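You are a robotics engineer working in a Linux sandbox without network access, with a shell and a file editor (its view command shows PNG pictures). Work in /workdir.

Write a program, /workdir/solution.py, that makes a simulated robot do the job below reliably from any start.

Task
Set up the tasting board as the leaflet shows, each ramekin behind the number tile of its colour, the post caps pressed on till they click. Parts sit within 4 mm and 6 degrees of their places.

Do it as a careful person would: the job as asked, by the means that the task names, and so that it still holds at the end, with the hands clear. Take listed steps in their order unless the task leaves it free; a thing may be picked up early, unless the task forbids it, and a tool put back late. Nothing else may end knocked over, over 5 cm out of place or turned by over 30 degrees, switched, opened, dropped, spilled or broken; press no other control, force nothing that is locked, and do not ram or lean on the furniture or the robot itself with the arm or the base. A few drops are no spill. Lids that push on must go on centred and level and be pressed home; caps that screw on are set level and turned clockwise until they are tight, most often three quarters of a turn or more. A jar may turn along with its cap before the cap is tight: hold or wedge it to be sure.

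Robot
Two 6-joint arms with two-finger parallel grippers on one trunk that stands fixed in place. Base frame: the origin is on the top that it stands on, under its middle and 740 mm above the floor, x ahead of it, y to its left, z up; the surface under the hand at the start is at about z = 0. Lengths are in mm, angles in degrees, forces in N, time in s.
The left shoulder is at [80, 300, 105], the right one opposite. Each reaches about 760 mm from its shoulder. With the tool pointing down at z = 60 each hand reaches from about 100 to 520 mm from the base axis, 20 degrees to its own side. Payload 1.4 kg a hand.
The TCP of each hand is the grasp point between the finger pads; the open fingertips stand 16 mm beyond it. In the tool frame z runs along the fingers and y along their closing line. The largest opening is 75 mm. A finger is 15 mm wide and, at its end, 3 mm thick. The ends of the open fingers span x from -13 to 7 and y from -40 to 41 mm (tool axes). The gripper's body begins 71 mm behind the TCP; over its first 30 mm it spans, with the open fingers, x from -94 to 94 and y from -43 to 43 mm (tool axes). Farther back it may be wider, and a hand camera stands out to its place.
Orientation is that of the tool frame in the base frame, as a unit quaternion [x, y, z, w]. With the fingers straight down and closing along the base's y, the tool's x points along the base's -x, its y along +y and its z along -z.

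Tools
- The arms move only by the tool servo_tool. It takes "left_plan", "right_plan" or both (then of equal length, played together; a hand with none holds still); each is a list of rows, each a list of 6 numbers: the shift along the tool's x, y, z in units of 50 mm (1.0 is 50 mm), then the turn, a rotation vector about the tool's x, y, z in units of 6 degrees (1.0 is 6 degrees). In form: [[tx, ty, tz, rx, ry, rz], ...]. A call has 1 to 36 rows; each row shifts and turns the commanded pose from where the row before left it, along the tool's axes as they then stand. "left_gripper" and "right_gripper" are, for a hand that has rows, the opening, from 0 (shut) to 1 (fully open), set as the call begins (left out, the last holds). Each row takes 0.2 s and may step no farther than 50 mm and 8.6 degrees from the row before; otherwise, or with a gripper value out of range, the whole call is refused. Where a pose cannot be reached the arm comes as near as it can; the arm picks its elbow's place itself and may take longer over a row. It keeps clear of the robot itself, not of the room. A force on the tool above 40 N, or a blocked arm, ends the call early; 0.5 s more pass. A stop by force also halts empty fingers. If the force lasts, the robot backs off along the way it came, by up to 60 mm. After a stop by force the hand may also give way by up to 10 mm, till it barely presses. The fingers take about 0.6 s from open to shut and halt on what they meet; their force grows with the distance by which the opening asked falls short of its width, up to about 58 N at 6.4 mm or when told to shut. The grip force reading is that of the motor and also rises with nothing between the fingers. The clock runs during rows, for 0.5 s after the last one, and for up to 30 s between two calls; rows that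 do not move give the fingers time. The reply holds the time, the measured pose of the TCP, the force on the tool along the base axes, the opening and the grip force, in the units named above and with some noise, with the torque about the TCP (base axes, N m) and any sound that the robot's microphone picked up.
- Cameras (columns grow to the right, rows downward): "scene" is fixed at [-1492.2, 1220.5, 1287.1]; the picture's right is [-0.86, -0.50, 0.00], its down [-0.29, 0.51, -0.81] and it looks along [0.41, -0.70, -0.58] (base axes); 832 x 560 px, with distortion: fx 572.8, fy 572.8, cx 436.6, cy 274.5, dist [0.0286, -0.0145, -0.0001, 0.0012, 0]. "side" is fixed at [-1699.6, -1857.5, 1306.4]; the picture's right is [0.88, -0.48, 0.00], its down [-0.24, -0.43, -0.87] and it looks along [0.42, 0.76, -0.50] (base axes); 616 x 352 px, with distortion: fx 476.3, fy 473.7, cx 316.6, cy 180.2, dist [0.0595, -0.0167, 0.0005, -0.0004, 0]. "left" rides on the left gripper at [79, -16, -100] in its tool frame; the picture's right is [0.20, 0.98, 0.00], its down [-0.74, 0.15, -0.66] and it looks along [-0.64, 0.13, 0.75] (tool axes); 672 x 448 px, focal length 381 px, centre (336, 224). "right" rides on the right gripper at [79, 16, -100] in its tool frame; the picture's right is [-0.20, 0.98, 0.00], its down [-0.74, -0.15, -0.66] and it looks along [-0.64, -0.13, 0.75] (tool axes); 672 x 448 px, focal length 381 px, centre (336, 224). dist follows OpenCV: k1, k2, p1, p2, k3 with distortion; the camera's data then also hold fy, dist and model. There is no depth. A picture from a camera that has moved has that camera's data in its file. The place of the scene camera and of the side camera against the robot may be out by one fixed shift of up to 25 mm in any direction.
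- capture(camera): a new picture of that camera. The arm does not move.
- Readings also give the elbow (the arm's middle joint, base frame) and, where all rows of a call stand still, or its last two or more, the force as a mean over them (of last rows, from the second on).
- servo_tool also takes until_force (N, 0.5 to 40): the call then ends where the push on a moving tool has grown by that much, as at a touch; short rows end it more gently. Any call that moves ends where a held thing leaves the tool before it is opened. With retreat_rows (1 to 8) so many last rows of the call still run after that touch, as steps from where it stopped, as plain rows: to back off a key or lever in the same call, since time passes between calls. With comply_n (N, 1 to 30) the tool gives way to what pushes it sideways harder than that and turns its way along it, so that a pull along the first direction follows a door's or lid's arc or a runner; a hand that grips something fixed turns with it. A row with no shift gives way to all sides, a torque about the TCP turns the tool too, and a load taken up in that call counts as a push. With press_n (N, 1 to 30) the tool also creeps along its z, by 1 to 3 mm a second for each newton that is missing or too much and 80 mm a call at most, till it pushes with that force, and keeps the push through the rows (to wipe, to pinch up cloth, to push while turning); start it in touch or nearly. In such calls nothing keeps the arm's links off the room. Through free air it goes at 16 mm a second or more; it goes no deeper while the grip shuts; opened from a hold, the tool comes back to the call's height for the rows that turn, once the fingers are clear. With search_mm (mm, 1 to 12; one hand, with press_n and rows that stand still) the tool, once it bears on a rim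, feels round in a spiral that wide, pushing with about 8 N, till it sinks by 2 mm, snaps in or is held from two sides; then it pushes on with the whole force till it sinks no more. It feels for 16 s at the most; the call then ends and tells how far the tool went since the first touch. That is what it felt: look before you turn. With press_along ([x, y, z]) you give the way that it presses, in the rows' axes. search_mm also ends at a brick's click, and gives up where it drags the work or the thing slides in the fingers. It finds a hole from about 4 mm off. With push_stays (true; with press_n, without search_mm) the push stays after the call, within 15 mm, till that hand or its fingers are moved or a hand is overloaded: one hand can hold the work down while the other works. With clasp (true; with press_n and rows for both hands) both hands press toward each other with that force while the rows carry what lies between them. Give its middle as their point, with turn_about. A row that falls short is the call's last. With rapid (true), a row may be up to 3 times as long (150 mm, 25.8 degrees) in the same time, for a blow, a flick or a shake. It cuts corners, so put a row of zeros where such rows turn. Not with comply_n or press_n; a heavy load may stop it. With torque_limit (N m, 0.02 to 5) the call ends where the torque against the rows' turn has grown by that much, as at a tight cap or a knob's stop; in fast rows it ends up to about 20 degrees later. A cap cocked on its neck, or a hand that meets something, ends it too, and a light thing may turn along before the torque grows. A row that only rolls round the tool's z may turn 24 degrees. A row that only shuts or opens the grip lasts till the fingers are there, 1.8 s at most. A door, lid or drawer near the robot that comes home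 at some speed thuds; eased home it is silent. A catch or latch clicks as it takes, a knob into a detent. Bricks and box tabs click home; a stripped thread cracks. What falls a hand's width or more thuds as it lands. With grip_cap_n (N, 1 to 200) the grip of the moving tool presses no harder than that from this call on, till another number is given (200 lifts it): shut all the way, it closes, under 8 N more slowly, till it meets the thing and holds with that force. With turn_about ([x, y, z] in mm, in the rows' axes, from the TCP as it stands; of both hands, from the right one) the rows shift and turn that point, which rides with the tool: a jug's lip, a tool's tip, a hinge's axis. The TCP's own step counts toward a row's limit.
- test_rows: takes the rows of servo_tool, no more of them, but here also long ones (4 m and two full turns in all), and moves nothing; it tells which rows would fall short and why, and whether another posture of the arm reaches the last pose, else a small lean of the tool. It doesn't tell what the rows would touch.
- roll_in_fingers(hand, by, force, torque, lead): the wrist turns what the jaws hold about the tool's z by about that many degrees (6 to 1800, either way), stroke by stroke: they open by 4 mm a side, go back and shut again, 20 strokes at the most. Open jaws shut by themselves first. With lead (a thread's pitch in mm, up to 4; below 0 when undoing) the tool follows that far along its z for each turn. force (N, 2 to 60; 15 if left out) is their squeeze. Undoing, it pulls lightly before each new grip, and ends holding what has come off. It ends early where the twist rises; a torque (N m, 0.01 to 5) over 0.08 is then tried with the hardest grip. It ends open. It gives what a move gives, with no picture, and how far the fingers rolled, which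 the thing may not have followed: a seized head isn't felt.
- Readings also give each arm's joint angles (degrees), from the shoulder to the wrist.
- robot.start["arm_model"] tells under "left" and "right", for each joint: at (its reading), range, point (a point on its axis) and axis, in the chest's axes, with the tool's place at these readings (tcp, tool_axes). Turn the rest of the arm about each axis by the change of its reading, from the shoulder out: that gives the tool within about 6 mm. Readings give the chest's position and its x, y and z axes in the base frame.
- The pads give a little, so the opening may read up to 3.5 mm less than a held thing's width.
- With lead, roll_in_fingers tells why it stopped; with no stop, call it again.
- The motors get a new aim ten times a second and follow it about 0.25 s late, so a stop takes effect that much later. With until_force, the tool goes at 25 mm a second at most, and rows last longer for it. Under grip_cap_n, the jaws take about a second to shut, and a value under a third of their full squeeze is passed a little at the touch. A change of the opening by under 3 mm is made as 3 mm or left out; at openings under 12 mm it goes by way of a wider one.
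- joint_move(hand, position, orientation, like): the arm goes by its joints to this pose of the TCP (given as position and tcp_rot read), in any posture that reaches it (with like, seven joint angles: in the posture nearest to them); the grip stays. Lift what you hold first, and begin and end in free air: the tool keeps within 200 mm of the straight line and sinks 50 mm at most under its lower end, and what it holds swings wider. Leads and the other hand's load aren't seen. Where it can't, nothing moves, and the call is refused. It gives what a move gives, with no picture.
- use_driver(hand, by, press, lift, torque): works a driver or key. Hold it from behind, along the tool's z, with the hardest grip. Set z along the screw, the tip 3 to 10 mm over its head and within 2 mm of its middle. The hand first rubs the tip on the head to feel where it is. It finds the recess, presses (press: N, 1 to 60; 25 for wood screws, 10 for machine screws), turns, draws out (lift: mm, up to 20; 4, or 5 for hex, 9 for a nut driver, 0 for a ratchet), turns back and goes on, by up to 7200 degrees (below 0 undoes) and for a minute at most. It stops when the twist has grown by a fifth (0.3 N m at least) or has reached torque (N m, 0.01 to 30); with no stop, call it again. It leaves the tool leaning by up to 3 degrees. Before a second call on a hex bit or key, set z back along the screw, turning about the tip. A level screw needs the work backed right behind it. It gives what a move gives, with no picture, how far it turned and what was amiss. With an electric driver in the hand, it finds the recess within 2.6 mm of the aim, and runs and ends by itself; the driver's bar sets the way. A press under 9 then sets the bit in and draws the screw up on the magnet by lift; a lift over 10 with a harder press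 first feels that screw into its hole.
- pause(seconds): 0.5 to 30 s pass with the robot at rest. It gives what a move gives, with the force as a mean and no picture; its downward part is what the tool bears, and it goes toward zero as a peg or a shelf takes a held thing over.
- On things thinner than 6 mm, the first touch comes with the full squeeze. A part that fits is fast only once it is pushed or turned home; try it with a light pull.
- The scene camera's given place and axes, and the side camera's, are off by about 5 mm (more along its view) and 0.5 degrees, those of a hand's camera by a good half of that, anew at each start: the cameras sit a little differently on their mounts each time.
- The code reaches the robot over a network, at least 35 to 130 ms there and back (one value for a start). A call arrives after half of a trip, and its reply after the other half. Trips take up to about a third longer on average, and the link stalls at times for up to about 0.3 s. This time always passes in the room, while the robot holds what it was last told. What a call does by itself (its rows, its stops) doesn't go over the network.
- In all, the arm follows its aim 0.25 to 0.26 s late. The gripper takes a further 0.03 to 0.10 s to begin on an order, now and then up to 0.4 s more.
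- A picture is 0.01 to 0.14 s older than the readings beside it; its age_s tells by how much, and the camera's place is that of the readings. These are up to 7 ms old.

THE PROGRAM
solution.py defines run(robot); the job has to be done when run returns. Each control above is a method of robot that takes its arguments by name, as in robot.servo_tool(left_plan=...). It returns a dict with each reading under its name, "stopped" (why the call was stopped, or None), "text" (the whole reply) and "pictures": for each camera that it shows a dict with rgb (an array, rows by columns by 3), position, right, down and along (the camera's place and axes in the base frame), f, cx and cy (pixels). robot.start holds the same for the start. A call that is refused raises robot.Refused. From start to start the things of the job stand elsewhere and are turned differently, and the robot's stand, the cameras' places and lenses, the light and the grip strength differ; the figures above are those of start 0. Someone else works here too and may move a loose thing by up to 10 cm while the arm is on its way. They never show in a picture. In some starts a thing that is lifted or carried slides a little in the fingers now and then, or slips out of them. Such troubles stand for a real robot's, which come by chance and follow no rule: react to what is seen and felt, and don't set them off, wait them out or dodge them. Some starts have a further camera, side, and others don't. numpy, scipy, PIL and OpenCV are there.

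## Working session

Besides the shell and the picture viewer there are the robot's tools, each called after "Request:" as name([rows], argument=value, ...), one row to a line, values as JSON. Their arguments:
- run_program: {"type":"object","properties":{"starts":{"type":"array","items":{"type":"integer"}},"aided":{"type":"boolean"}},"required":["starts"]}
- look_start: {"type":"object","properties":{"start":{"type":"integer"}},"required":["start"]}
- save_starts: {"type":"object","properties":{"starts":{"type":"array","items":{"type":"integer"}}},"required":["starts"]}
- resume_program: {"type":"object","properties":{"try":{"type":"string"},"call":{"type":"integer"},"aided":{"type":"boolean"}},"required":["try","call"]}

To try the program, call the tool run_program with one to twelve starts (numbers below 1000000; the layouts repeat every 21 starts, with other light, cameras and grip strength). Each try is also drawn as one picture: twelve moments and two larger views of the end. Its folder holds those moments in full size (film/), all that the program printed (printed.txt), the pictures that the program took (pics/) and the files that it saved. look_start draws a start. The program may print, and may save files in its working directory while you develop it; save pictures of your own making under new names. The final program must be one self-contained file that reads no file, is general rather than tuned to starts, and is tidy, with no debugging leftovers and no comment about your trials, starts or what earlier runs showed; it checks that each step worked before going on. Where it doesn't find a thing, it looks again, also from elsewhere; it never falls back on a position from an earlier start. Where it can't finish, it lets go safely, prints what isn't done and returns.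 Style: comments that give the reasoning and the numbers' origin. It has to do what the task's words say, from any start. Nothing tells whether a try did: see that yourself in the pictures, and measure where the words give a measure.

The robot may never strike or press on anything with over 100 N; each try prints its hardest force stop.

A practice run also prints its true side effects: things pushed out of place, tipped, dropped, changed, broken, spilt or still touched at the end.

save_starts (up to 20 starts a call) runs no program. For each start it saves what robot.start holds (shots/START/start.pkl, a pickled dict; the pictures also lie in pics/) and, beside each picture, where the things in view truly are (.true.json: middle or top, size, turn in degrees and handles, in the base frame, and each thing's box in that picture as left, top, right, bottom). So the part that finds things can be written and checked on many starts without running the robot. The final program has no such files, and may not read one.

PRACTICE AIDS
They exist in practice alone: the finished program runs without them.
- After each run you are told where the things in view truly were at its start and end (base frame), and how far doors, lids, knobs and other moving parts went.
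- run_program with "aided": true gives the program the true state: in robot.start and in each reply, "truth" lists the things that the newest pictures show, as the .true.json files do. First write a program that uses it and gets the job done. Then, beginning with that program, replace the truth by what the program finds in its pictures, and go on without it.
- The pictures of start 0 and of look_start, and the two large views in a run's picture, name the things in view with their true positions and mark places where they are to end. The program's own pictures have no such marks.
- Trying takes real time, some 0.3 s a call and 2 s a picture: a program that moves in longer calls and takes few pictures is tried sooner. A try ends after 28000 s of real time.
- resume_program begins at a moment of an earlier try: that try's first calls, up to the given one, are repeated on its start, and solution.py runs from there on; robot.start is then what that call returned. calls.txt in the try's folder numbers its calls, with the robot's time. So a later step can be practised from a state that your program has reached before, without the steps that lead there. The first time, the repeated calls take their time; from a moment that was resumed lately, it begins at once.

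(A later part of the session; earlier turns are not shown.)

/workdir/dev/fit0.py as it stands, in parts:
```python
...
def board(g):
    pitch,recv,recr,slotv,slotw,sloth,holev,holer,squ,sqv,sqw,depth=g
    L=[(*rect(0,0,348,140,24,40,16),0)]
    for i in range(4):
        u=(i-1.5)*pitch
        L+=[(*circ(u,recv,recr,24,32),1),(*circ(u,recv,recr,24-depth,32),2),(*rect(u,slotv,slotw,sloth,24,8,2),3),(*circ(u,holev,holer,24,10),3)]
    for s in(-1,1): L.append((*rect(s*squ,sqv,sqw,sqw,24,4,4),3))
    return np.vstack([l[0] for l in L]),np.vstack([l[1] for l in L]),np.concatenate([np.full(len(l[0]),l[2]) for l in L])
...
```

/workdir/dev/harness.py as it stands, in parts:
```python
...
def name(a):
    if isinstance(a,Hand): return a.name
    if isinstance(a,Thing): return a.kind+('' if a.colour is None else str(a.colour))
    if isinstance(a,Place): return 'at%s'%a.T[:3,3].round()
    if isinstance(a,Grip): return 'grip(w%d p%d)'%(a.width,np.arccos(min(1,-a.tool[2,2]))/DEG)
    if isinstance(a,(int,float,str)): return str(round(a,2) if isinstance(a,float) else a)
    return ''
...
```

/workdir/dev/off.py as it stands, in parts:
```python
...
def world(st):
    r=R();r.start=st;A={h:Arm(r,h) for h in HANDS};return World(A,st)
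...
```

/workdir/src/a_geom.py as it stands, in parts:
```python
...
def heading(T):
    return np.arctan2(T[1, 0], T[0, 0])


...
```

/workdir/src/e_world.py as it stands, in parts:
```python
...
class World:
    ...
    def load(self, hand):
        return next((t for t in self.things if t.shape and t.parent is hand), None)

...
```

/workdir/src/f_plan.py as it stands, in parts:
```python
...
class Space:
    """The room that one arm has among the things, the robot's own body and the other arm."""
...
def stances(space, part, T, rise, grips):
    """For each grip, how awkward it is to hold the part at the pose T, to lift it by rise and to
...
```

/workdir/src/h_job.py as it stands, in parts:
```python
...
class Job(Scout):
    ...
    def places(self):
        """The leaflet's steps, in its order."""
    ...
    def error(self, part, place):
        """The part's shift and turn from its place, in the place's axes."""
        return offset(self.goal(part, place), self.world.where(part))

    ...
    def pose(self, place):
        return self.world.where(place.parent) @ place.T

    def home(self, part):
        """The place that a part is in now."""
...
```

```bash
cd /workdir && cat src/h_job.py
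```

```text
from g_scout import *
from collections import Counter
from heapq import heappop, heappush


# ---------------------------------------------------------------- the job

class Place:
    """Where a part can stand: at the pose T on a parent. On its way down it has to enter a hole,
    or go onto a peg, at each of the heights in gates."""

    def __init__(self, kind, parent, T, gates=(), colour=None):
        self.kind, self.parent, self.T, self.gates, self.colour = kind, parent, T, gates, colour
        self.rise = max(gates, default=0) + 12


# The points of each part that have to hit their mark, by how many mm they may miss it, and by how
# many degrees the part may lean.
AIMS = {"ramekin": ([[0, 0, 0]], 0.7, 1.0), "post": ([[-7, -7, 0], [7, 7, 0]], 0.3, 1.0),
        "rail": ([[-POST_X, 0, 0], [POST_X, 0, 0]], 0.6, 0.4), "cap": ([[0, 0, 0]], 0.5, 1.0),
        "spoon": ([[0, 0, 0]], 0.45, 0.5), "tile": ([[-20, 0, 0], [20, 0, 0]], 0.35, 1.0)}
# How deep the parts sit in their stands.
SUNK = {"post": 14, "spoon": 27, "tile": 9}
# The ways in which a fallen part may come to rest: tipped by so many degrees, its axis that high.
RESTS = {kind: [pose([0, 0, z], turn(0, a * DEG)) @ pose([0, 0, -SHAPES[kind].centre[2] * (a != 0)]) for a, z in ways]
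         for kind, ways in dict(ramekin=[(0, 0), (90, 26.7)], post=[(0, 0), (90, 10)], rail=[(0, 0)],
                                cap=[(0, 0), (90, 10.3)], spoon=[(90, 4)], tile=[(0, 0), (90, 3)]).items()}


class Job(Scout):
    def __init__(self, robot):
        super().__init__(robot)
        self.steps, self.tried, self.trouble = {}, Counter(), None
        # Of the carry that is under way: where from, where to, and the place that the part is in.
        self.origin = self.target = self.inside = None

    def places(self):
        """The leaflet's steps, in its order."""
        board = self.board
        return {"ramekin": [Place("ramekin", board, flat(x, RECESS_Y, 16), (8,), k) for k, x in enumerate(COLUMNS)],
                "post": [Place("post", board, flat(x, RAIL_Y, 10), (14,)) for x in (-POST_X, POST_X)],
                "rail": [Place("rail", board, flat(0, RAIL_Y, 74), (22,))],
                "cap": [Place("cap", board, flat(x, RAIL_Y, 86), (10,)) for x in (-POST_X, POST_X)],
                "spoon": [Place("spoon", board, flat(x, RAIL_Y, 12), (74, 12)) for x in COLUMNS],
                "tile": [Place("tile", board, flat(x, SLOT_Y, 15), (9,), k) for k, x in enumerate(COLUMNS)]}

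    def goal(self, part, place, like=None):
        """The place's pose, turned as far as the part's symmetry allows towards the pose like."""
        T, turns = self.pose(place), TURNS[part.kind]
        R = T[:3, :3].T @ (self.world.where(part) if like is None else like)[:3, :3]
        spin = np.arctan2(R[1, 0] - R[0, 1], R[0, 0] + R[1, 1])
        return T @ flat(0, 0, 0, np.round(spin * turns / (2 * np.pi)) * 2 * np.pi / turns if turns else spin)

    def error(self, part, place):
        """The part's shift and turn from its place, in the place's axes."""
        return offset(self.goal(part, place), self.world.where(part))

    def sits(self, part, place):
        error = self.error(part, place)
        return not part.lost and np.linalg.norm(error[:3]) < 3.5 and np.linalg.norm(error[3:]) < 6 * DEG

    def height(self, part, place):
        """How far the part still stands above its place, at its higher end."""
        keys = AIMS[part.kind][0]
        return (apply(self.world.where(part), keys) - apply(self.goal(part, place), keys))[:, 2].max()

    def pose(self, place):
        return self.world.where(place.parent) @ place.T

    def home(self, part):
        """The place that a part is in now."""
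        if part.seat:
            return part.seat
        if part.parent and part.parent.kind.endswith("stand"):
            return Place(part.kind, part.parent, part.T, (SUNK[part.kind],))
        over = [p for p in self.steps[part.kind] if np.linalg.norm(self.error(part, p) * [1, 1, 0, 20, 20, 0]) < 10]
        return Place(part.kind, part.parent, part.T, over[0].gates if over else ())

    def vacant(self, place):
        return all(t.lost or isinstance(t.parent, Hand) or np.linalg.norm((self.world.where(t) - self.pose(place))[:2, 3]) > 20
                   for t in self.world.all(place.kind))

    def berths(self, part, spins=(0,)):
        """The places in the stand that such parts come in."""
        return [Place(part.kind, stand, seat @ flat(0, 0, 0, a * DEG), (SUNK[part.kind],))
                for stand in self.world.all(part.kind + " stand") for seat in SEATS[part.kind] for a in spins]

    def stops(self, part):
        """Places to put a part down on its way, to take it anew with another grip or hand."""
        world = self.world
        if part.kind == "spoon":  # it can't stand by itself, but it can be turned in its stand
            return self.berths(part, (0, 45, 90, 135))
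        space = Space(world, self.hands[0], [part], other=False)
        T = np.array([flat(x, y, 0, heading(self.board.T)) for x in range(170, 480, 30) for y in range(-270, 280, 30)])
        gap = space.solids.gaps(part.shape, raised(T, 30), 40), Solids(world.placed([part])).gaps(part.shape, T, 40)
        T = T[(gap[0] > 5) & (gap[1] > 18)]
        return [Place(part.kind, None, U) for U in T[world.rng.permutation(len(T))[:30]]]

    def plan(self, kind):
        """Searches (A*) for the easiest series of carries that gets all parts of a kind to their
        places. Returns the first: hand, part, grip and where to; or None if they are all there."""
        world, parts, goals = self.world, self.world.all(kind), self.steps[kind]
        known, stops, done = {}, {}, set()
        # A grip that has been tried on a part before counts against itself, and a little against its hand.
        worn = np.array([[[self.tried[part, hand, grip.name] for grip in GRIPS[kind]] for hand in self.hands] for part in parts])
        worn = 0.5 * worn + 0.3 * worn.sum(2, keepdims=True) ** 2

        def ways(place, others):
            T = self.pose(place)
            near = frozenset(p for p in others if np.linalg.norm((self.pose(p) - T)[:3, 3]) < 170)
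            if (place, near) not in known:
                extra = [(None, SHAPES[kind], self.pose(p)) for p in near]
                spaces = [Space(world, hand, parts, other=False, fence=False, extra=extra) for hand in self.hands]
                costs, tools = zip(*[stances(space, parts[0], T, place.rise, GRIPS[kind]) for space in spaces])
                known[place, near] = np.array(costs), np.array(tools)
            return known[place, near]

        def carries(i, state, places):
            others = state[:i] + state[i + 1:]
            take, tools = ways(state[i], others)
            for place in places if np.isfinite(take.min()) else ():
                if place is not state[i] and all(np.linalg.norm((self.pose(p) - self.pose(place))[:3, 3]) > 40 for p in others):
                    cost = take + ways(place, others)[0] + worn[i]
                    h, k = np.unravel_index(cost.argmin(), cost.shape)
                    grip = copy(GRIPS[kind][k])
                    grip.tool = inv(self.goal(parts[i], state[i])) @ tools[h, k]
                    if np.isfinite(cost[h, k]):  # any carry has its risk, and every gate adds to it
                        yield cost[h, k] + 2.5 + len(place.gates), (self.hands[h], parts[i], grip, place)

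        heap, count = [(0, 0, 0, tuple(self.home(part) for part in parts), None)], 0
        while heap and len(done) < 300:
            _, _, spent, state, first = heappop(heap)
            wrong = [place not in goals or place.colour != part.colour for part, place in zip(parts, state)]
            key = frozenset(zip((part.colour for part in parts), state))
            if not any(wrong):
                return first
            if key in done:
                continue
            done.add(key)
            for i, part in enumerate(parts):
                if wrong[i] or kind == "spoon":  # a spoon may have to move on to a hole farther off
                    options = list(carries(i, state, [p for p in goals if p.colour == part.colour]))
                    if wrong[i] and all(cost > 9 for cost, _ in options):
                        options += carries(i, state, stops.get(i) or stops.setdefault(i, self.stops(part)))
                    for cost, carry in options:
                        left, count = sum(wrong) - wrong[i] + (carry[3] not in goals), count + 1
                        heappush(heap, (spent + cost + 7 * left, count, spent + cost, state[:i] + (carry[3],) + state[i + 1:], first or carry))
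        raise Trouble(f"no way is found to get every {kind} to its place")

    def steer(self, hand, wanted, mm, deg, tries=3):
        """Corrects the tool's pose until it is that near to wanted()."""
        for _ in range(tries):
            error = offset(wanted(), self.world.where(hand))
            if np.linalg.norm(error[:3]) < mm and np.linalg.norm(error[3:]) < deg * DEG:
                return
            self.slide(hand, wanted(), mm=12)

    def regain(self, thing):
        """Finds a thing again that isn't seen where it should be: first the stand or board that
        holds it, within a hand's width and a bit, and then the thing itself."""
        root = thing.line()[-1]
        if root.kind not in RESTS:
            if self.inspect(root) < 0.6:
                region = root.T[:2, 3] + [[-130, -130], [130, 130]]
                try:
                    self.find(root, self.views[-2:], region, heading(root.T) + np.radians([-60, 60]))
                finally:
                    root.lost, root.misses = False, 0
            if root is thing or self.inspect(thing) > 0.45:
                thing.misses = 0
                return
        self.seek(thing, self.views[-1:])

    def seek(self, part, views):
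        """Finds a part that has fallen or been moved: in a hole near by, or lying or standing on
        the table or on the board. Each search that fails makes the next one wider."""
        world = self.world
        world.attach(part, None)
        part.lost, part.seat, part.misses = True, None, 0
        middle, reach = apply(part.T, part.shape.centre)[:2], 130 + 110 * self.tried[part]
        self.tried[part] += 1
        for place in self.steps[part.kind] + self.berths(part):
            if np.linalg.norm(self.error(part, place)[:2]) < 15 and self.vacant(place):
                before = world.save()
                part.T, part.parent, part.lost = inv(world.where(place.parent)) @ self.goal(part, place), place.parent, False
                world.reset(part, doubt(1.5, 3, 3, 2))
                self.inspect(part)
                heights = [0, place.gates[-1] / 2, place.gates[-1]]
                found, sought = world.choose(part, [raised(inv(place.parent.T) @ self.goal(part, place), z) for z in heights],
                                             doubt(2, 4, 10, 1.5), self.views[-1:])
                if found > max(20, 0.68 * sought):
                    break
                world.restore(before)
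                part.parent, part.lost = None, True
        else:
            rests = [raised(rest, z) for rest in RESTS[part.kind] for z in (0, BOARD_TOP)]
            self.find(part, views, middle + [[-reach, -reach], [reach, reach]], [-np.pi, np.pi], rests)
        self.tried[part] = 0

    def take(self, hand, part, grip):
        world = self.world
        tool = lambda: world.where(part) @ grip.tool
        away = lambda: backed(tool(), apply(world.where(part), part.shape.corners)[:, 2].max())
        self.tried[part, hand, grip.name] += 1
        self.origin = self.home(part)
        self.travel(hand, hand.ik(away()), 150, [hand.ik(tool())], grip.opening)
        part.misses = 0
        self.look(hand)
        if not part.misses:
            self.steer(hand, away, 4, 2)
            self.slide(hand, raised(tool(), 5), mm=16)
            self.look(hand)
        if part.misses:
            part.misses = 2
            self.slide(hand, away(), mm=16)
            raise Trouble(f"the {part.kind} isn't where it was")
        self.steer(hand, tool, 1.2, 1.2)
        self.play(hand, "grip", 0, 60)
        if not -5 < hand.width - grip.width < 3:
            part.misses = 2
            self.let_go(hand, part, grip.opening)
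            raise Trouble(f"the fingers missed the {part.kind}")
        # The pads draw the part to their middle and square it up; a spoon's bowl may stay askew.
        world.attach(part, hand)
        askew = (5 if part.kind == "spoon" else 0.5) * DEG
        world.loosen(part, carried(np.diag(np.square([0.3, 2, 0.3, 0.04, 0.01, 0.04])), part.T))
        to_tool = adjoint(inv(grip.tool))
        world.measure(hand, part, inv(grip.tool), to_tool.T @ np.diag([0, 0.3 ** -2, 0, askew ** -2, 0, askew ** -2]) @ to_tool)
        part.seat, part.grip, self.inside = None, grip, self.origin
        self.draw_out(hand, part)

    def draw_out(self, hand, part):
        """Lifts the held part straight out of the place that it is in."""
        place, self.inside = self.inside, None
        self.slide(hand, raised(self.world.where(hand), max(3, place.rise - self.height(part, place))), mm=8, free=False)
        self.play(hand, "ease")
        if place.parent:
            self.world.loosen(place.parent, 0.1 * self.slack(place.parent))

    def let_go(self, hand, part, opening):
        """Opens the fingers without a push left in the arm, and backs them off the part."""
        self.play(hand, "ease")
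        self.play(hand, "grip", opening)
        top = apply(self.world.where(part), part.shape.corners)[:, 2].max()
        self.slide(hand, backed(self.world.where(hand), top), mm=16)

    def blur(self, part, place):
        """The covariance, in the base's axes, of the least sure of the points that are to hit
        their mark, and that point in the part's frame."""
        H, R = self.world.between(place.parent, part)[1], self.world.where(part)[:3, :3]
        moves = [(R @ adjoint(pose(np.negative(key)))[:3] @ H, key) for key in AIMS[part.kind][0]]
        return max(((M @ self.world.P @ M.T, key) for M, key in moves), key=lambda item: item[0].trace())

    def watch(self, hand, part, place, gate):
        """Has the other hand look at the part's foot and its mark from where that tells most."""
        spread, key = self.blur(part, place)
        foot = part.shape.surface[part.shape.surface[:, 2] > 1]
        foot = foot[np.argsort(np.linalg.norm(foot - key, axis=1))[:24]]
        goal = self.goal(part, place)
        mark = apply(raised(goal, gate), key)
        points = np.vstack([apply(self.world.where(part), foot), apply(raised(goal, gate + 0.5), foot[::2] * [1, 1, 0])])

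        def worth(camera, visible):
            ray = mark - camera[:3, 3]
            across = (np.eye(3) - np.outer(unit(ray), unit(ray))) / (0.0007 ** 2 * ray @ ray)  # a quarter pixel
            left = np.linalg.inv(np.linalg.inv(spread + 0.04 * np.eye(3)) + across)
            return visible(points).mean() ** 2 / np.sqrt(left.diagonal() @ [1, 1, 0.3])

        return self.peer(mark, worth, 150, 330, [self.world.other(hand)], postures=self.last_postures(hand, part, goal))

    @staticmethod
    def last_postures(hand, part, goal):
        """The arm's postures with the part at that goal, and after backing off it."""
        tool = goal @ inv(part.T)
        return hand.ik(np.array([tool, backed(tool, apply(goal, part.shape.corners)[:, 2].max())]))

    def sway(self, part, place, gate):
        """How far the pegs or the rail's hole that make a gate stand off their nominal place, for
        each of the part's key points: the posts lean a little in their sockets."""
        world, goal, out = self.world, self.goal(part, place), []
        guides = [t for t in world.all("rail" if part.kind == "spoon" else "post") if t.seat and place.T[2, 3] + gate > 80]
        for mark in apply(raised(goal, gate), AIMS[part.kind][0]):
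            guide = min(guides, key=lambda t: np.linalg.norm(world.where(t)[:3, 3] - mark), default=None)
            out.append(apply(world.where(guide) @ inv(self.goal(guide, guide.seat)), mark) - mark if guide else 0 * mark)
        return (np.array(out) @ goal[:3, :3]).clip(-2.5, 2.5) * [1, 1, 0]

    def landing(self, hand, part, place, height, joints, bias=0):
        """The posture, changed in those joints alone, that puts the part at that height over its
        place, and by how much its key points then miss their marks."""
        q, keys = hand.true(), np.array(AIMS[part.kind][0], float)
        goal = raised(self.goal(part, place), height)
        marks = apply(goal, keys + bias)
        for _ in range(3):
            T = hand.fk(q) @ part.T
            points = apply(T, keys)
            J = np.array([hand.chain.jacobian(q, p) for p in points])
            A, b = [J[:, 2].mean(0)], [(marks - points)[:, 2].mean()]
            if len(joints) > 1:  # a degree of tilt counts as much as a tenth of a millimetre
                A += [*J[:, :2].reshape(-1, 6), *(6 * hand.chain.screws(q)[3:])]
                b += [*(marks - points)[:, :2].ravel(), *(6 * rotvec(goal[:3, :3] @ T[:3, :3].T))]
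            q[joints] += np.linalg.lstsq(np.array(A)[:, joints], b, rcond=None)[0]
        return q, (marks - points)[:, :2]

    def peck(self, hand, part, place, gate, bias):
        """Aims the part with the wrist, whose joints move smoothly, and lowers it through a gate
        with the shoulder alone, as each further joint would add its own jerk. The arm is so soft
        that a miss only rests the part on the rim, with about 4 N. Tells if it went in."""
        for _ in range(4):
            if np.abs(self.landing(hand, part, place, gate, [1], bias)[1]).max() < AIMS[part.kind][1]:
                break
            q = self.landing(hand, part, place, gate, [1, 3, 4, 5], bias)[0]
            q[1] = hand.true()[1]
            self.move(hand, [q])
        depth = 12 if part.kind == "rail" else 8
        self.move(hand, [self.landing(hand, part, place, gate - depth, [1])[0]], mm=2.5, free=False)
        return self.height(part, place) < gate - 3.5

    def thread(self, hand, part, place, gate):
        """Gets the held part through a gate. After misses the aim is scattered, as widely as the
        pictures leave open and in a widening spiral, and every few tries it is taken anew."""
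        world, (keys, fine, lean) = self.world, AIMS[part.kind]
        lift = 6 if part.kind == "rail" else 4.5

        def poised():
            q = hand.ik(raised(self.goal(part, place), gate) @ inv(part.T))
            q[1] += lift / hand.chain.jacobian(q, self.pose(place)[:3, 3])[2, 1]
            return hand.fk(q)

        for attempt in range(18):
            if attempt % 3 == 0:
                self.steer(hand, poised, 2.5, 1.5 * lean)
                self.jolted(hand, part, place)
                self.look(hand)
                if part.kind != "ramekin" or attempt:
                    self.watch(hand, part, place, gate)
                if place.parent.misses > 1:
                    raise Trouble(f"the {place.parent.kind} isn't where it was")
            self.steer(hand, poised, 3.5, 1.5 * lean)
            H = world.between(place.parent, part)[1]
            x = world.rng.multivariate_normal(np.zeros(6), H @ world.P @ H.T, check_valid="ignore") * (attempt > 1)
            spiral = turn(2, 2.4 * attempt)[0] * 0.09 * attempt
            if self.peck(hand, part, place, gate, self.sway(part, place, gate) + spiral + (x[:3] + np.cross(x[3:], keys)) * [1, 1, 0]):
                return
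            self.move(hand, [self.landing(hand, part, place, gate + lift, [1])[0]], mm=5)
        raise Trouble(f"the {part.kind} doesn't go in")

    def jolted(self, hand, part, place):
        """After a touch, the arm may have bent unseen, and the part and its place may have shifted."""
        self.world.P[hand.slots[18:], hand.slots[18:]] += (0.1 * DEG) ** 2
        self.world.loosen(part, 0.03 * self.slack(part))
        if place.parent:
            self.world.loosen(place.parent, 0.003 * self.slack(place.parent))

    def stance(self, hand, part, place):
        """How awkward it is to put the part there as it is held, and its pose there."""
        part.grip.tool = inv(part.T)
        costs, tools = stances(Space(self.world, hand, other=False, fence=False), part, self.pose(place), place.rise, [part.grip])
        return costs[0], tools[0] @ part.T

    def put(self, hand, part, place):
        world = self.world
        self.tried[part, place] += 1
        cost, like = self.stance(hand, part, place)
        if np.isinf(cost):
            raise Trouble(f"the {part.kind} can't be put there as it is held")
        over = lambda height: raised(self.goal(part, place, like), height) @ inv(part.T)
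        self.travel(hand, hand.ik(over(place.rise)), 0, self.last_postures(hand, part, like))
        world.loosen(part, 0.1 * self.slack(part))
        self.look(hand)
        if place.parent and place.parent.misses:
            place.parent.misses = 2
            raise Trouble(f"the {place.parent.kind} isn't where it was")
        self.inside, hand.arm.clicked = place, False
        for gate in place.gates:
            self.thread(hand, part, place, gate)
        self.slide(hand, over(-1), mm=4, free=False)
        self.play(hand, "push", apply(world.where(part), part.shape.centre), 4)
        final = place in self.steps[part.kind]
        if part.kind == "cap" and final:
            self.press(hand, part, place)
        elif self.height(part, place) > 1.5:
            self.play(hand, "push", apply(world.where(part), part.shape.centre), 9)
        self.play(hand, "ease")
        self.jolted(hand, part, place)
        self.look(hand)
        if place.gates and self.height(part, place) > 3:
            raise Trouble(f"the {part.kind} doesn't go all the way down")
        world.attach(part, place.parent)
        self.inside = None
        if final:
            part.T, part.seat = inv(self.board.T) @ self.goal(part, place), place
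        else:
            world.loosen(part, self.slack(part))
        self.let_go(hand, part, part.grip.opening)
        self.look(hand)

    def press(self, hand, part, place):
        """Leans ever harder on a cap till it clicks. If it doesn't, the fingertips may have come
        down on the rail, so they take it anew higher up."""
        if self.height(part, place) > 5:
            raise Trouble("the cap isn't on its peg")
        for attempt in range(2):
            if attempt and not hand.arm.clicked:
                self.world.attach(part, self.board)
                self.play(hand, "grip", part.grip.opening)
                self.slide(hand, raised(self.world.where(hand), 4))
                self.play(hand, "grip", 0, 60)
                self.world.attach(part, hand)
            for newtons in (9, 14, 19, 24, 28, 32):
                if not hand.arm.clicked:
                    self.play(hand, "push", self.world.where(part)[:3, 3], newtons)
            self.play(hand, "ease")

    def unload(self, hand, part):
        """Gets a part out of the hand after a mishap: to where it was going if that is worth
        another try, else back to where it came from, else to any safe place."""
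        if self.inside:
            self.draw_out(hand, part)
        self.refresh()
        for place in [self.target, self.origin] + self.stops(part):
            if self.tried[part, place] < 3 and self.vacant(place) and np.isfinite(self.stance(hand, part, place)[0]):
                return self.put(hand, part, place)
        self.set_down(hand, part)

    def set_down(self, hand, part):
        """The last resort: lowers a part onto a free spot of the table however it is held."""
        world, space = self.world, Space(self.world, hand, other=False)
        tool = raised(world.where(hand), 25 - apply(world.where(part), part.shape.corners)[:, 2].min())
        spots = world.rng.uniform([180, -330, 0], [420, 330, 0], (300, 3)) - hand.chain.base
        swing = np.arctan2(spots[:, 1], spots[:, 0]) - hand.true()[0]
        Q = hand.ik(pose(hand.chain.base + spots + [0, 0, tool[2, 3]], turn(2, swing) @ tool[:3, :3]))
        Q = Q[hand.room(Q) > 8]
        self.travel(hand, Q[space.clearance(Q, reach=40).argmax()])
        self.slide(hand, raised(world.where(hand), -26), mm=4, free=False)
        world.attach(part, None)
        part.lost = True
        self.let_go(hand, part, part.grip.opening)

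    def refresh(self):
        """Finds whatever has fallen, or has been missed in two looks running."""
        for thing in self.world.things:
            if thing.lost:
                self.seek(thing, [])
            elif thing.misses > 1 and not thing.seat and not thing.line()[-1].parent:
                self.regain(thing)

    def recover(self):
        """Brings the job back to where the hands are empty and all things are accounted for."""
        for hand in self.hands:
            part = self.world.load(hand)
            if part and hand.width < 2:
                self.world.attach(part, None)
                part.lost, self.inside = True, None
                self.slide(hand, raised(self.world.where(hand), 15))
            elif part:
                self.unload(hand, part)
        self.refresh()

    def step(self, kind):
        """Carries parts till all of the kind are in place, and tells if they are."""
        mishaps = 0
        for _ in range(40):
            try:
                self.recover()
                carry = self.plan(kind)
                if carry is None:
                    return True
                hand, part, grip, self.target = carry
                self.tried[part, self.target] = 0
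                self.take(hand, part, grip)
                self.put(hand, part, self.target)
            except (Trouble, ValueError) as trouble:  # a pose beyond the arm's length gives a ValueError
                self.trouble, mishaps = trouble, mishaps + 1
                if mishaps > 10:
                    break
        return False

    def review(self):
        """Looks once more at every part on the board, and tells if all are as they should be."""
        parts = [thing for thing in self.world.things if thing.seat]
        for part in parts:
            part.misses = 1
        for part in parts:
            if part.misses and self.inspect(part, 3) < 0.35:
                self.seek(part, self.views[-3:])
            if part.seat and not self.sits(part, part.seat):
                self.inspect(part)
                part.seat = part.seat if self.sits(part, part.seat) else None
        return all(part.seat for part in parts)

    def work(self):
        self.survey()
        self.steps = self.places()
        for _ in range(3):
            if not all(self.step(kind) for kind in self.steps) or self.review():
                break

    def finish(self):
        """Leaves the hands empty and clear of everything, and tells what isn't done."""
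        for hand in sorted(self.hands, key=lambda hand: not self.world.load(hand)):
            for _ in range(3):
                try:
                    if self.world.load(hand):
                        if self.inside:
                            self.draw_out(hand, self.world.load(hand))
                        self.set_down(hand, self.world.load(hand))
                    self.make_room(hand)
                    break
                except (Trouble, ValueError) as trouble:
                    self.trouble = trouble
        left = {kind: len(places) - sum(bool(t.seat) for t in self.world.all(kind)) for kind, places in self.steps.items()}
        if left and not any(left.values()):
            print("The tasting board is set up.")
        else:
            print("Not in place:", ", ".join(f"{kind} x {n}" for kind, n in left.items() if n) or "any part", f"({self.trouble}).")


def run(robot):
    job = Job(robot)
    try:
        job.work()
    except (Trouble, ValueError) as trouble:
        job.trouble = trouble
    job.finish()
```

```bash
cd /workdir && cat dev/harness.py dev/build.py dev/stub.py dev/fake.py dev/summ.py dev/t26.py dev/ed.py dev/brief.sh dev/par.sh
```

```text
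import sys,os,time,pickle,json,traceback
sys.path[:0]=['/workdir/dev','/workdir/src']
import h_job
from h_job import *
np.set_printoptions(precision=2,suppress=True,linewidth=200)
F=None;DEPTH=[0];R=None
def log(*a):
    F.write('%3d %s'%(R.n,'  '*DEPTH[0])+' '.join(str(x) for x in a)+'\n');F.flush()
class Proxy:
    def __init__(s,robot): s.r=robot;s.start=robot.start;s.Refused=robot.Refused;s.n=0;s.last=robot.start;s.wait=0;s.pics=0
    def __getattr__(s,n):
        def call(**k):
            t=time.time();r=getattr(s.r,n)(**k);s.wait+=time.time()-t;s.n+=1;s.last={**s.last,**r};s.pics+=n=='capture'
            if n!='capture':
                ex=[l for l in r['text'].split('\n') if l and not (l.startswith(('t:','left_','right_','chest')) or 'joints allow' in l)]
                if ex or r['stopped']: log('TEXT',r['stopped'],ex)
            return r
        return call
def name(a):
    if isinstance(a,Hand): return a.name
    if isinstance(a,Thing): return a.kind+('' if a.colour is None else str(a.colour))
    if isinstance(a,Place): return 'at%s'%a.T[:3,3].round()
    if isinstance(a,Grip): return 'grip(w%d p%d)'%(a.width,np.arccos(min(1,-a.tool[2,2]))/DEG)
    if isinstance(a,(int,float,str)): return str(round(a,2) if isinstance(a,float) else a)
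    return ''
def e6(e): return '[%.2f %.2f %.2f | %.2f %.2f %.2f]'%(*e[:3],*(e[3:]/DEG))
def overlay(J,view,res,path):
    k=2;im=cv2.resize((np.clip(view.rgb/255.,0,1)**.75*255).astype(np.uint8)[:,:,::-1],None,fx=k,fy=k,interpolation=cv2.INTER_CUBIC)
    for t,m in res.items():
        if hasattr(m,'marks'):
            for u,h in zip((m.marks[0]+.5)*k-.5,m.marks[1]):
                cv2.circle(im,tuple(int(a) for a in np.round(u*8)),8,((0,255,0) if m.good else (255,255,0)) if h else (0,0,255),-1,cv2.LINE_AA,3)
    cv2.imwrite(path,im[::-1,::-1],[cv2.IMWRITE_JPEG_QUALITY,85])
TN={'board':'tasting board','rail':'spoon rail','ramekin':'tasting ramekin','cap':'post cap','tile':'number tile','post':'rail post','spoon':'tasting spoon'}
def truths():
    t=R.last.get('truth') or []
    return t.get('things',[]) if isinstance(t,dict) else t
class Dev(Job):
    focus=None
    def play(s,hand,action,*a,**k):
        q0=hand.arm.q.copy();aim0=hand.arm.aim.copy();l0=hand.arm.learnt.copy();sent=[];send=hand.arm.send
        def spy(aims,**m): sent.append(np.array(aims));return send(aims,**m)
        hand.arm.send=spy
        try: super().play(hand,action,*a,**k)
        finally:
            A=hand.arm;x='';del A.send
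            with open('moves.pkl','ab') as f: pickle.dump(dict(n=R.n,hand=hand.name,action=action,a=a,k=k,q0=q0,aim0=aim0,learnt=l0,sent=sent,q=A.q,stopped=A.stopped,load=getattr(s.world.load(hand),'kind',None),reply={u:v for u,v in R.last.items() if u.startswith(hand.name) or u=='t'}),f)
            if action=='follow': x='n%d dq%s err%s'%(len(a[0]),(a[0][-1]-q0)/DEG,(A.q-a[0][-1])/DEG)
            if action=='grip': x='%s -> %.1f'%(a,A.width)
            if action=='push': x='%s dq%s'%(a[1],(A.q-q0)/DEG)
            if CFG.get('moves',1): log(hand.name[0],action,x,'F',np.round(R.last.get(hand.name+'_ft_force',[0])).astype(int),s.state())
    def state(s):
        if not s.focus: return ''
        part,place=s.focus
        return 'E'+e6(s.error(part,place))
    def look(s,hand):
        res=super().look(hand);view=s.views[-1]
        sg=''
        if s.focus: sg='sig%s'%np.sqrt(s.blur(*s.focus)[0].diagonal())
        log('LOOK',hand.name[0],' '.join('%s:%d/%d%s%s'%(name(t).replace(' stand','S'),m.found,m.sought,'' if m.good else '!','~'*m.strayed+('(s%d)'%m.surprise if m.surprise>15 else '')) for t,m in res.items() if m.sought>8),s.state(),sg)
        if CFG.get('ov',1): overlay(s,view,res,'ov/%03d.jpg'%R.n)
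        T=truths()
        if T and s.focus:
            part=s.focus[0];B=[t for t in T if t['name']==TN['board']];c=apply(s.world.where(part),part.shape.centre)
            P=sorted([t for t in T if t['name']==TN[part.kind]],key=lambda t:np.linalg.norm(t['centre']-c))
            if B: s.B=B[0]
            if P and hasattr(s,'B'):
                TB=flat(*s.B['centre'][:2],0,s.B['yaw']*DEG)
                log('  truth in board',apply(inv(TB),P[0]['centre']),'yaw',P[0]['yaw']-s.B['yaw'],'est',apply(inv(s.board.T),c))
        return res
    def __setattr__(s,k,v):
        if k=='trouble' and v is not None:
            log('MISHAP',v)
            if not isinstance(v,Trouble): log(''.join(traceback.format_exception(v)))
            v=str(v)
        object.__setattr__(s,k,v)
    def put(s,hand,part,place):
        s.focus=(part,place)
        try: return super().put(hand,part,place)
        finally: s.focus=None
    def plan(s,kind):
        if not any(s.world.load(h) for h in s.hands) and CFG.get('ck',1):
            for v in s.views: v.cache.clear()
            s.robot=None
            for h in s.hands: h.arm.robot=None
            pickle.dump(s,open('ck/%03d.pkl'%R.n,'wb'));s.link()
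        log('==== PLAN',kind,'t=%.0f real=%.0f wait=%.0f pics=%d'%(R.last['t'],time.time()-T0,R.wait,R.pics))
        return super().plan(kind)
    def link(s):
        s.robot=R
        for h in s.hands: h.arm.robot=R
def wrap(n):
    f=getattr(Dev,n)
    def g(s,*a,**k):
        log(n,*[x for x in map(name,a) if x]);DEPTH[0]+=1
        try: r=f(s,*a,**k)
        except Trouble as e:
            if not hasattr(e,'told'): e.told=1;log('TROUBLE',e)
            raise
        finally: DEPTH[0]-=1
        if n in('peck','locate','inspect','review'): log(n,'->',r if n!='locate' else (round(r[1],2),r[0][:2,3]))
        return r
    setattr(Dev,n,g)
for n in('take','put','peck','watch','let_go','travel','make_room','regain','find','locate','press','seek','unload','set_down','inspect','review','finish'):
    if hasattr(Dev,n): wrap(n)
def main(robot,**cfg):
    global F,R,CFG,T0
    CFG=cfg;T0=time.time();R=Proxy(robot);F=open('log.txt','w')
    for d in('ov','ck'): os.makedirs(d,exist_ok=True)
    try:
        if cfg.get('resume'):
            J=pickle.load(open(cfg['resume'],'rb'));J.link();R.n=int(os.path.basename(cfg['resume'])[:-4])
            for t in J.world.things: t.shape=SHAPES.get(t.kind)
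        else: J=Dev(R)
        if cfg.get('script'): cfg['script'](J)
        else:
            try: J.work()
            except (Trouble,ValueError) as e: J.trouble=e
            J.finish()
            for t in J.world.things:
                if t.seat: log('FINAL',name(t),e6(J.error(t,t.seat)))
    except Exception: log(traceback.format_exc());print(traceback.format_exc()[-400:])
    log('END t=%.0f real=%.0f wait=%.0f pics=%d'%(R.last['t'],time.time()-T0,R.wait,R.pics))
"""concatenates src into one self-contained file"""
import glob,re,sys
HEAD=open('/workdir/src/head.txt').read()
body=[]
for f in sorted(glob.glob('/workdir/src/?_*.py')):
    s=''.join(l for l in open(f) if not re.match(r'(import|from) \S+',l))
    body.append(s.strip('\n'))
open(sys.argv[1] if sys.argv[1:] else '/workdir/solution.py','w').write(HEAD+'\n'+'\n\n\n'.join(body)+'\n')
import sys; sys.path[:0]=['/workdir/dev','/workdir/src']
import harness
def run(robot): harness.main(robot)
"""kinematic dry run of the whole job: no pictures, perfect arm"""
from t26 import *
import harness
from harness import name
class M: good=True;share=1;sought=100;found=100
class Fake(Job):
    def play(s,hand,action,*a,**k):
        s.calls+=1
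        if action=='follow':
            hand.arm.q=np.array(a[0][-1]);s.world.moved(hand,hand.arm.q)
        if action=='grip': hand.width=a[0] if a[0] else s.w
        hand.arm.clicked=True
    def look(s,hand): s.looks+=1;return {t:M for t in s.world.things if t.shape}
    def take(s,hand,part,grip):
        s.w=grip.width;s.out+=' %s%s%d'%(hand.name[0].upper(),part.kind[:2],np.arccos(min(1,-grip.tool[2,2]))/DEG);return super().take(hand,part,grip)
    def watch(s,*a):
        s.val=0;r=super().watch(*a);s.out+='(%s)'%('--' if r is None else '%.1f'%s.val);return r
    def peer(s,target,worth,*a,**k):
        def w(c,v):
            x=worth(c,v);s.val=max(getattr(s,'val',0),x);return x
        return super().peer(target,w,*a,**k)
    def __setattr__(s,k,v):
        if k=='trouble' and v: s.out+=' !!'+str(v)
        object.__setattr__(s,k,v)
if __name__=='__main__':
  for n in map(int,sys.argv[1:]):
    t0=time.time();J=loadjob(n);J.__class__=Fake;J.out=str(n);J.calls=J.looks=0
    try:
        for kind in J.steps:
            if not J.step(kind): J.out+=' FAILED'
        J.out+=' rev%s'%J.review();J.finish()
    except Exception as e: J.out+=' EXC '+repr(e);import traceback;traceback.print_exc() if not isinstance(e,RuntimeError) else 0
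    print(J.out,'calls',J.calls,J.looks,'%.0fs'%(time.time()-t0),flush=True)
import sys,re,glob
def summ(d):
    out='';end=''
    for l in open(d+'/log.txt'):
        w=l.split()
        if len(w)<2: continue
        if w[1]=='take': out+=' %s:%s%s%s'%(w[0],w[2][0].upper(),w[3][:3],re.search(r'p(\d+)\)',l).group(1))
        elif w[1]=='put': out+='>'
        elif w[1]=='peck' and w[2]=='->': out+='+' if w[3]=='True' else '.'
        elif w[1]=='MISHAP': out+=' !%s[%s]'%(w[0],' '.join(w[2:]).replace('the ','').replace('; commanded pose is now measured one','')[-48:])
        elif w[1] in('seek','regain','set_down','unload','finish'): out+=' '+w[1]+(':'+w[2][:7] if w[1] in('seek','regain') else '')
        elif w[1]=='review' and len(w)>3: out+=' review:'+w[3]
        elif w[1]=='TEXT':
            m=re.search(r"heard: ([^']*)",l)
            if m: out+='(%s)'%m.group(1)
            elif 'left the tool' not in l: out+=' TEXT@'+w[0]
        elif w[1]=='END': end=' '.join(w[2:])
        elif w[1]=='Traceback': out+=' TB@'+w[0]
    print(d.split('/')[-1],end,out)
for a in sys.argv[1:]:
    for d in sorted(glob.glob('/workdir/runs/'+a+'*')): summ(d)
from off import *
from h_job import *
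def loadjob(s):
    J=Job.__new__(Job);J.world,J.views,J.board=pickle.load(open(f'/workdir/data/w{s}.pkl','rb'));J.hands=list(J.world.hands.values());J.steps=J.places()
    J.tried=Counter();J.trouble=J.origin=J.target=J.inside=None
    for t in J.world.things: t.seat=None;t.misses=0;t.shape=SHAPES.get(t.kind)
    for kind in('ramekin','tile'): J.tell_colours(J.world.all(kind),J.views)
    return J
if __name__=='__main__':
  for s in map(int,sys.argv[1:]):
    t0=time.time();J=loadjob(s);W=J.world;out=str(s)
    for kind in J.steps:
        out+=' |'+kind[:3]
        for _ in range(10):
            try: c=J.plan(kind)
            except Trouble as e: out+=' FAIL';break
            if not c: break
            hand,part,grip,place=c
            out+=' %s%d%s'%(hand.name[0],round(np.sign(-grip.tool[2,0])*np.arccos(min(1,-grip.tool[2,2]))/DEG),'*'*(place not in J.steps[kind]))
            if kind=='spoon' and place in J.steps[kind]: out+='%s>%d'%('f' if grip.width<10 else '',J.steps[kind].index(place))
            if kind=='rail': out+='x%d'%grip.tool[0,3]
            part.parent,part.T=place.parent,place.T
    print(out,'%.0fs'%(time.time()-t0),flush=True)
def sub(f,a,b):
    f='/workdir/'+f;s=open(f).read(); assert s.count(a)==1,(f,s.count(a),a); open(f,'w').write(s.replace(a,b))
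def between(f,a,b,new):
    """replace from the start of a up to (not including) b"""
    f='/workdir/'+f;s=open(f).read(); assert s.count(a)==1,(f,s.count(a),a); i=s.index(a); j=s.index(b,i+1) if b else len(s); open(f,'w').write(s[:i]+new+s[j:])
#!/bin/bash
# brief.sh run from to : compact log
awk -v a=$2 -v b=$3 '$1>=a && $1<=b' /workdir/runs/$1/log.txt | grep -v "travel \|let_go\| ease " | sed -E 's/ dq\[[^]]*\]//; s/ err\[[^]]*\]//; s/(LOOK . [^ ]+ [^ ]+ [^ ]+) .* (E\[)/\1 \2/; s/ +/ /g; s/truth in board/T/' | cut -c1-${4:-150}
#!/bin/bash
export OMP_NUM_THREADS=1
(python3 $1 0 2 4 6 8 10 12 14 16 18 20 > /tmp/a.txt 2>&1 & python3 $1 1 3 5 7 9 11 13 15 17 19 > /tmp/b.txt 2>&1; wait); cat /tmp/a.txt /tmp/b.txt
```

```bash
cd /workdir && ls runs/ && ls runs/015_start7 runs/015_start7/film && python3 dev/summ.py 015 && ls start0/pics && cat start0/pics/000_left.json | head -50
```

```text
003_start0
004_start0
005_start0
006_start0
007_start0
007_start1
007_start10
007_start2
007_start3
007_start4
007_start5
007_start6
007_start7
007_start8
007_start9
008_start11
008_start12
008_start13
008_start14
008_start15
008_start16
008_start17
008_start18
008_start19
008_start20
009_start7
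010_start7
011_start7
012_start7
013_start7
014_start3
014_start7
015_start0
015_start3
015_start4
015_start7
runs/015_start7:
calls.txt
ck
film
film.png
log.txt
moves.pkl
ov
pics
printed.txt
solution.py

runs/015_start7/film:
00_0s.png
01_38s.png
02_101s.png
03_151s.png
04_240s.png
05_338s.png
06_526s.png
07_730s.png
08_902s.png
09_1054s.png
10_1299s.png
11_1446s.png
015_start0 t=2070 real=3154 wait=3066 pics=186  30:Lram12>.+ 58:Lram11>+ 84:Lram17>+ 110:Lram29>....+ 158:Rpos17>.................. !320[post doesn't go in] unload>......+ 387:Rpos11> 408:Lpos42>.+ 451:Lrai36>+ !476[rail doesn't go all way down] unload>+ 501:Lcap14>+(snap) 536:Rcap34>+(snap) 569:Rspo40>++ !608[spoon doesn't go all way down] unload>++ !639[spoon doesn't go all way down] unload>++ !668[spoon doesn't go all way down] unload>+ 689:Rspo40>++ !729[spoon doesn't go all way down] unload>.++ !760[spoon doesn't go all way down] unload>++ !786[spoon doesn't go all way down] unload>+ 812:Rspo35>+.+ !856[spoon doesn't go all way down] unload>++ !890[spoon doesn't go all way down] unload>.......+..+ !986[spoon doesn't go all way down] unload>. !1011[pped in row 9 (right hand): held thing left tool] seek:spoon !1034[spoon can't be found] finish
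015_start3 t=870 real=1191 wait=1074 pics=81  30:Lram11>+ 54:Lram17>.+ 84:Lram17>+ 109:Lram47>....+ 156:Lpos30>.+ 195:Rpos24>+ 225:Rrai35>......+ 311:Lcap24>......+(snap) 384:Lcap39>+(snap) !424[no way is found to get every spoon to its place] !424[no way is found to get every spoon to its place] !424[no way is found to get every spoon to its place] !424[no way is found to get every spoon to its place] !424[no way is found to get every spoon to its place] !424[no way is found to get every spoon to its place] !424[no way is found to get every spoon to its place] !424[no way is found to get every spoon to its place] !424[no way is found to get every spoon to its place] !424[no way is found to get every spoon to its place] !424[no way is found to get every spoon to its place] finish
015_start4 t=1099 real=1424 wait=1358 pics=116  30:Lram11>.+ 64:Lram12>+ 89:Lram11>+ 117:Lram29>+ 146:Lpos18>.+ 181:Lpos24>.+ 220:Rrai35> !234[pped in row 8 (right hand): held thing left tool] seek:rail 237:Lrai35>+ !268[rail doesn't go all way down] unload>+ 289:Lcap14>+(snap) 322:Lcap24>+(snap) 357:Lspo29> !375[opped in row 7 (left hand): held thing left tool] unload regain:spoon>++ 408:Lspo34>......++ !483[spoon doesn't go all way down] unload>.......+ !548[pped in row 12 (left hand): held thing left tool] seek:spoon !559[no way is found to get every spoon to its place] regain:spoon seek:spoon !561[no way is found to get every spoon to its place] !561[no way is found to get every spoon to its place] !561[no way is found to get every spoon to its place] !561[no way is found to get every spoon to its place] !561[no way is found to get every spoon to its place] !561[no way is found to get every spoon to its place] !561[no way is found to get every spoon to its place] finish
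015_start7 t=1446 real=2022 wait=1934 pics=163  30:Lram11>+ 55:Lram11>+ 77:Lram12>+ 105:Lram18>+ 134:Rpos12>..+ 178:Rpos35>....+ 238:Lrai17>+ 267:Lcap9>+(snap) 303:Rcap19>+(snap) 334:Rspo30>++ !372[spoon doesn't go all way down] unload>++ !397[spoon doesn't go all way down] unload>++ !417[spoon doesn't go all way down] unload>+ 441:Rspo30>..++ !482[spoon doesn't go all way down] unload>++ !509[spoon doesn't go all way down] unload>++ !531[spoon doesn't go all way down] unload>+ 553:Rspo29>+...+ !599[spoon doesn't go all way down] unload>++ !627[spoon doesn't go all way down] unload>++ !654[spoon doesn't go all way down] unload>+ 671:Rspo30>.++ !716[spoon doesn't go all way down] unload>++ !743[spoon doesn't go all way down] finish set_down
000_left.json
000_left.png
000_right.json
000_right.png
000_scene.json
000_scene.png
000_side.json
000_side.png
{"position": [320.3, 277.2, 214.7], "right": [-0.2095, 0.9777, -0.0151], "down": [0.7424, 0.169, 0.6483], "along": [0.6364, 0.1246, -0.7612], "f": 381.0, "cx": 336.0, "cy": 224.0, "age_s": 0.04}
```

View /workdir/runs/015_start7/film.png

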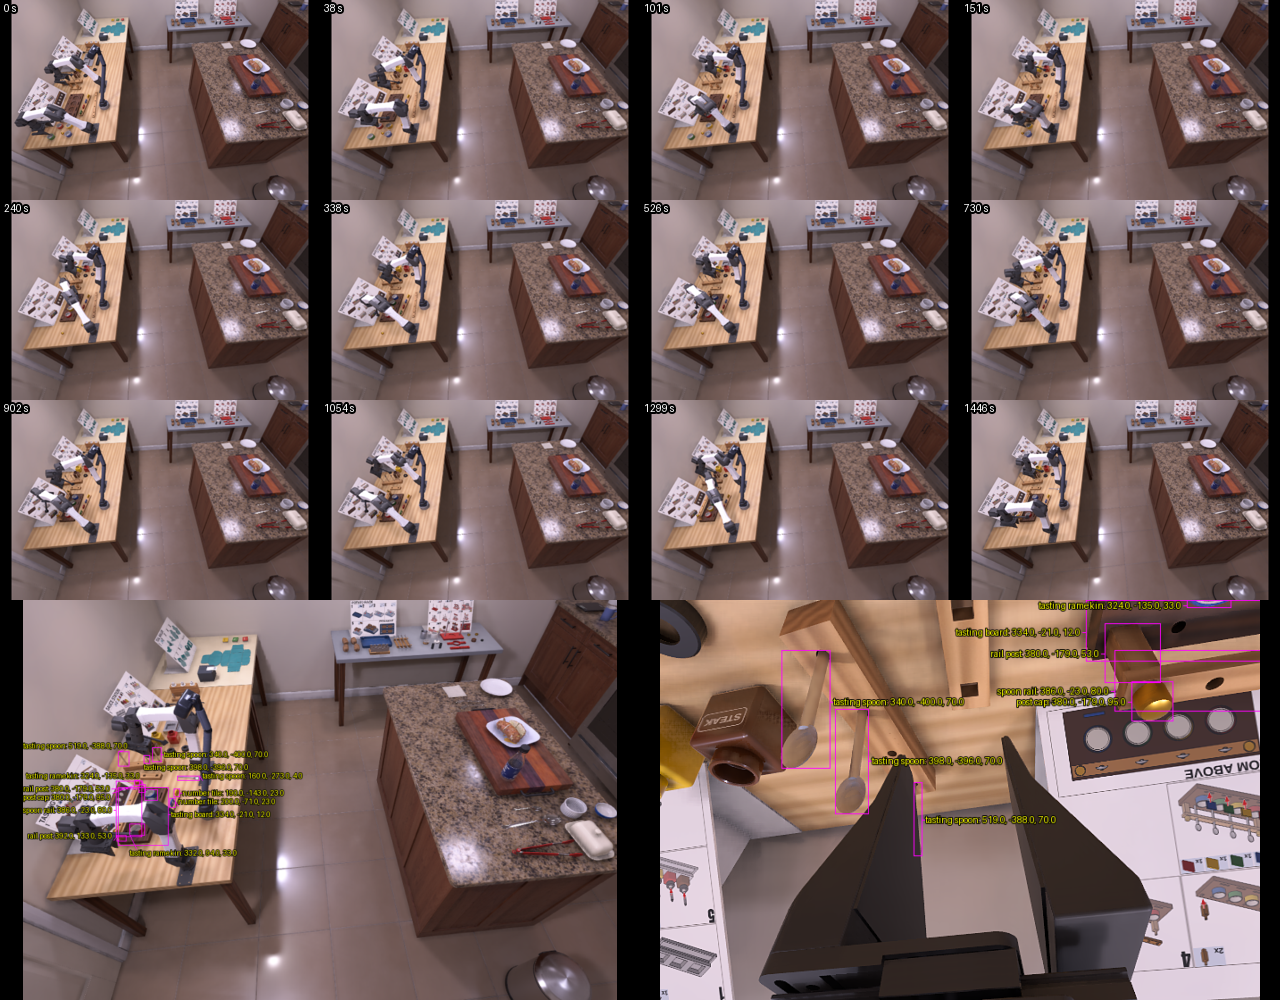

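View /workdir/start0/pics/000_right.png

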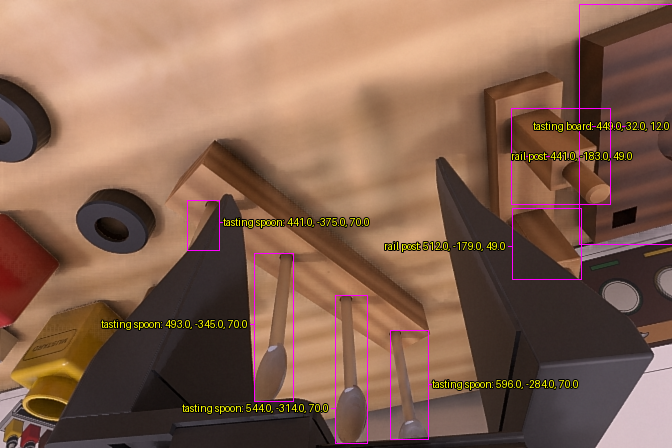

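```bash
cd /workdir/dev && cat > t37.py <<'EOF'
import sys,pickle
sys.path[:0]=['/workdir/dev','/workdir/src']
import harness
from harness import *
def loadck(p):
    J=pickle.load(open('/workdir/runs/'+p,'rb'));J.__class__=Job
    for t in J.world.things: t.shape=SHAPES.get(t.kind)
    return J
if __name__=='__main__':
    J=loadck(sys.argv[1]);W=J.world;kind=sys.argv[2]
    parts=W.all(kind)
    print('board',J.board.T[:3,3],heading(J.board.T)/DEG)
    for p in [J.home(t) for t in parts]+J.places()[kind]:
        T=J.pose(p);print(T[:3,3],heading(T)/DEG)
        for h in J.hands:
            c=stances(Space(W,h,parts,other=False,fence=False),parts[0],T,p.rise,GRIPS[kind])[0]
            print('  ',h.name[0],' '.join('%4.1f'%x if np.isfinite(x) else '   -' for x in c))
    for h in J.hands: print(h.error(h.now)/DEG)
EOF
OMP_NUM_THREADS=1 python3 t37.py 015_start3/ck/424.pkl spoon
```

```text
board [471.48  97.74  -0.06] -99.83929261342358
[ 293.93 -178.98    5.06] 82.67772635608047
   l    -    -    -    -    -    -    -    -    -    -  2.4  2.0  2.2    -    -    -    -    -    -    -  1.0  1.2  1.3  1.5  1.6  1.7  3.8    -
   r  1.3  0.9  0.5  0.4  0.6  0.7  0.9  1.1  1.3  1.5  1.7  1.9  2.1  1.3  1.0  0.8  0.7  0.7  0.9  1.1  1.3  1.6  1.8  2.0  2.5  3.2    -    -
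[ 352.54 -186.62    6.06] 85.59842553449737
   l    -    -    -    -    -    -    -    -    -    -    -    -    -    -    -    -    -    -    -    -    -    -  1.7  1.5  1.6  1.8  1.9  2.0
   r    -  1.0  0.5  0.3  0.4  0.6  0.7  0.9  1.1  1.2  1.4  1.5  1.7    -  1.4  1.2  1.1  1.2  1.3  1.4  1.6  1.8  2.1  2.5  3.0    -    -    -
[ 412.81 -195.41    4.73] 81.26693647740137
   l    -    -    -    -    -    -    -    -    -    -    -    -    -    -    -    -    -    -    -    -    -    -    -    -    -  3.2  3.6    -
   r    -    -  0.7  0.3  0.5  0.6  0.7  0.9  1.0  1.2  1.3  1.5  1.6    -    -  1.3  1.2  1.2  1.2  1.3  1.4  1.6  1.8  2.0  2.3  2.8  3.4    -
[ 472.12 -204.02    4.86] 85.3928901138538
   l    -    -    -    -    -    -    -    -    -    -    -    -    -    -    -    -    -    -    -    -    -    -    -    -    -    -    -    -
   r    -    -    -  0.6  0.4  0.5  0.6  0.8  0.9  1.0  1.2  1.3  1.4    -    -    -    -    -    -    -    -    -    -    -    -    -    -    -
[542.2  201.19  11.87] -99.83929261342358
   l    -    -    -    -    -    -    -  0.7  0.6  0.7  0.8  0.9  1.0    -    -    -    -    -    -    -    -    -    -    -    -    -    -    -
   r    -    -    -    -    -    -    -    -    -    -    -    -    -    -    -    -    -    -    -    -    -    -    -    -    -    -    -    -
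[529.21 126.3   11.92] -99.83929261342358
   l    -    -    -    -    -    -    -    -  0.7  0.9  1.0  1.1  1.2    -    -    -    -    -    -    -    -    -    -    -    -    -    -    -
   r    -    -    -    -    -    -    -    -    -    -    -    -    -    -    -    -    -    -    -    -    -    -    -    -    -    -    -    -
[516.23  51.42  11.96] -99.83929261342358
   l    -    -    -    -    -    -    -    -    -  1.0  1.1  1.3  1.4    -    -    -    -    -    -    -    -    -    -    -    -    -    -    -
   r    -    -    -    -    -    -    -    -    -    -    -    -    -    -    -    -    -    -    -    -    -    -    -    -    -    -    -    -
[503.24 -23.46  12.01] -99.83929261342358
   l    -    -    -    -    -    -    -    -    -    -  1.3  1.4  1.5    -    -    -    -    -    -    -    -    -    -    -    -    -    -    -
   r    -    -    -    -    -    -    -    -    -  2.1  1.6  1.8  1.9    -    -    -    -    -    -    -    -    -  2.9  2.9  3.0  3.1  3.2  3.8
[ 0.81  0.55  1.   -3.81  1.95 -0.79]
[0.5  0.31 0.55 0.87 1.82 2.66]
```

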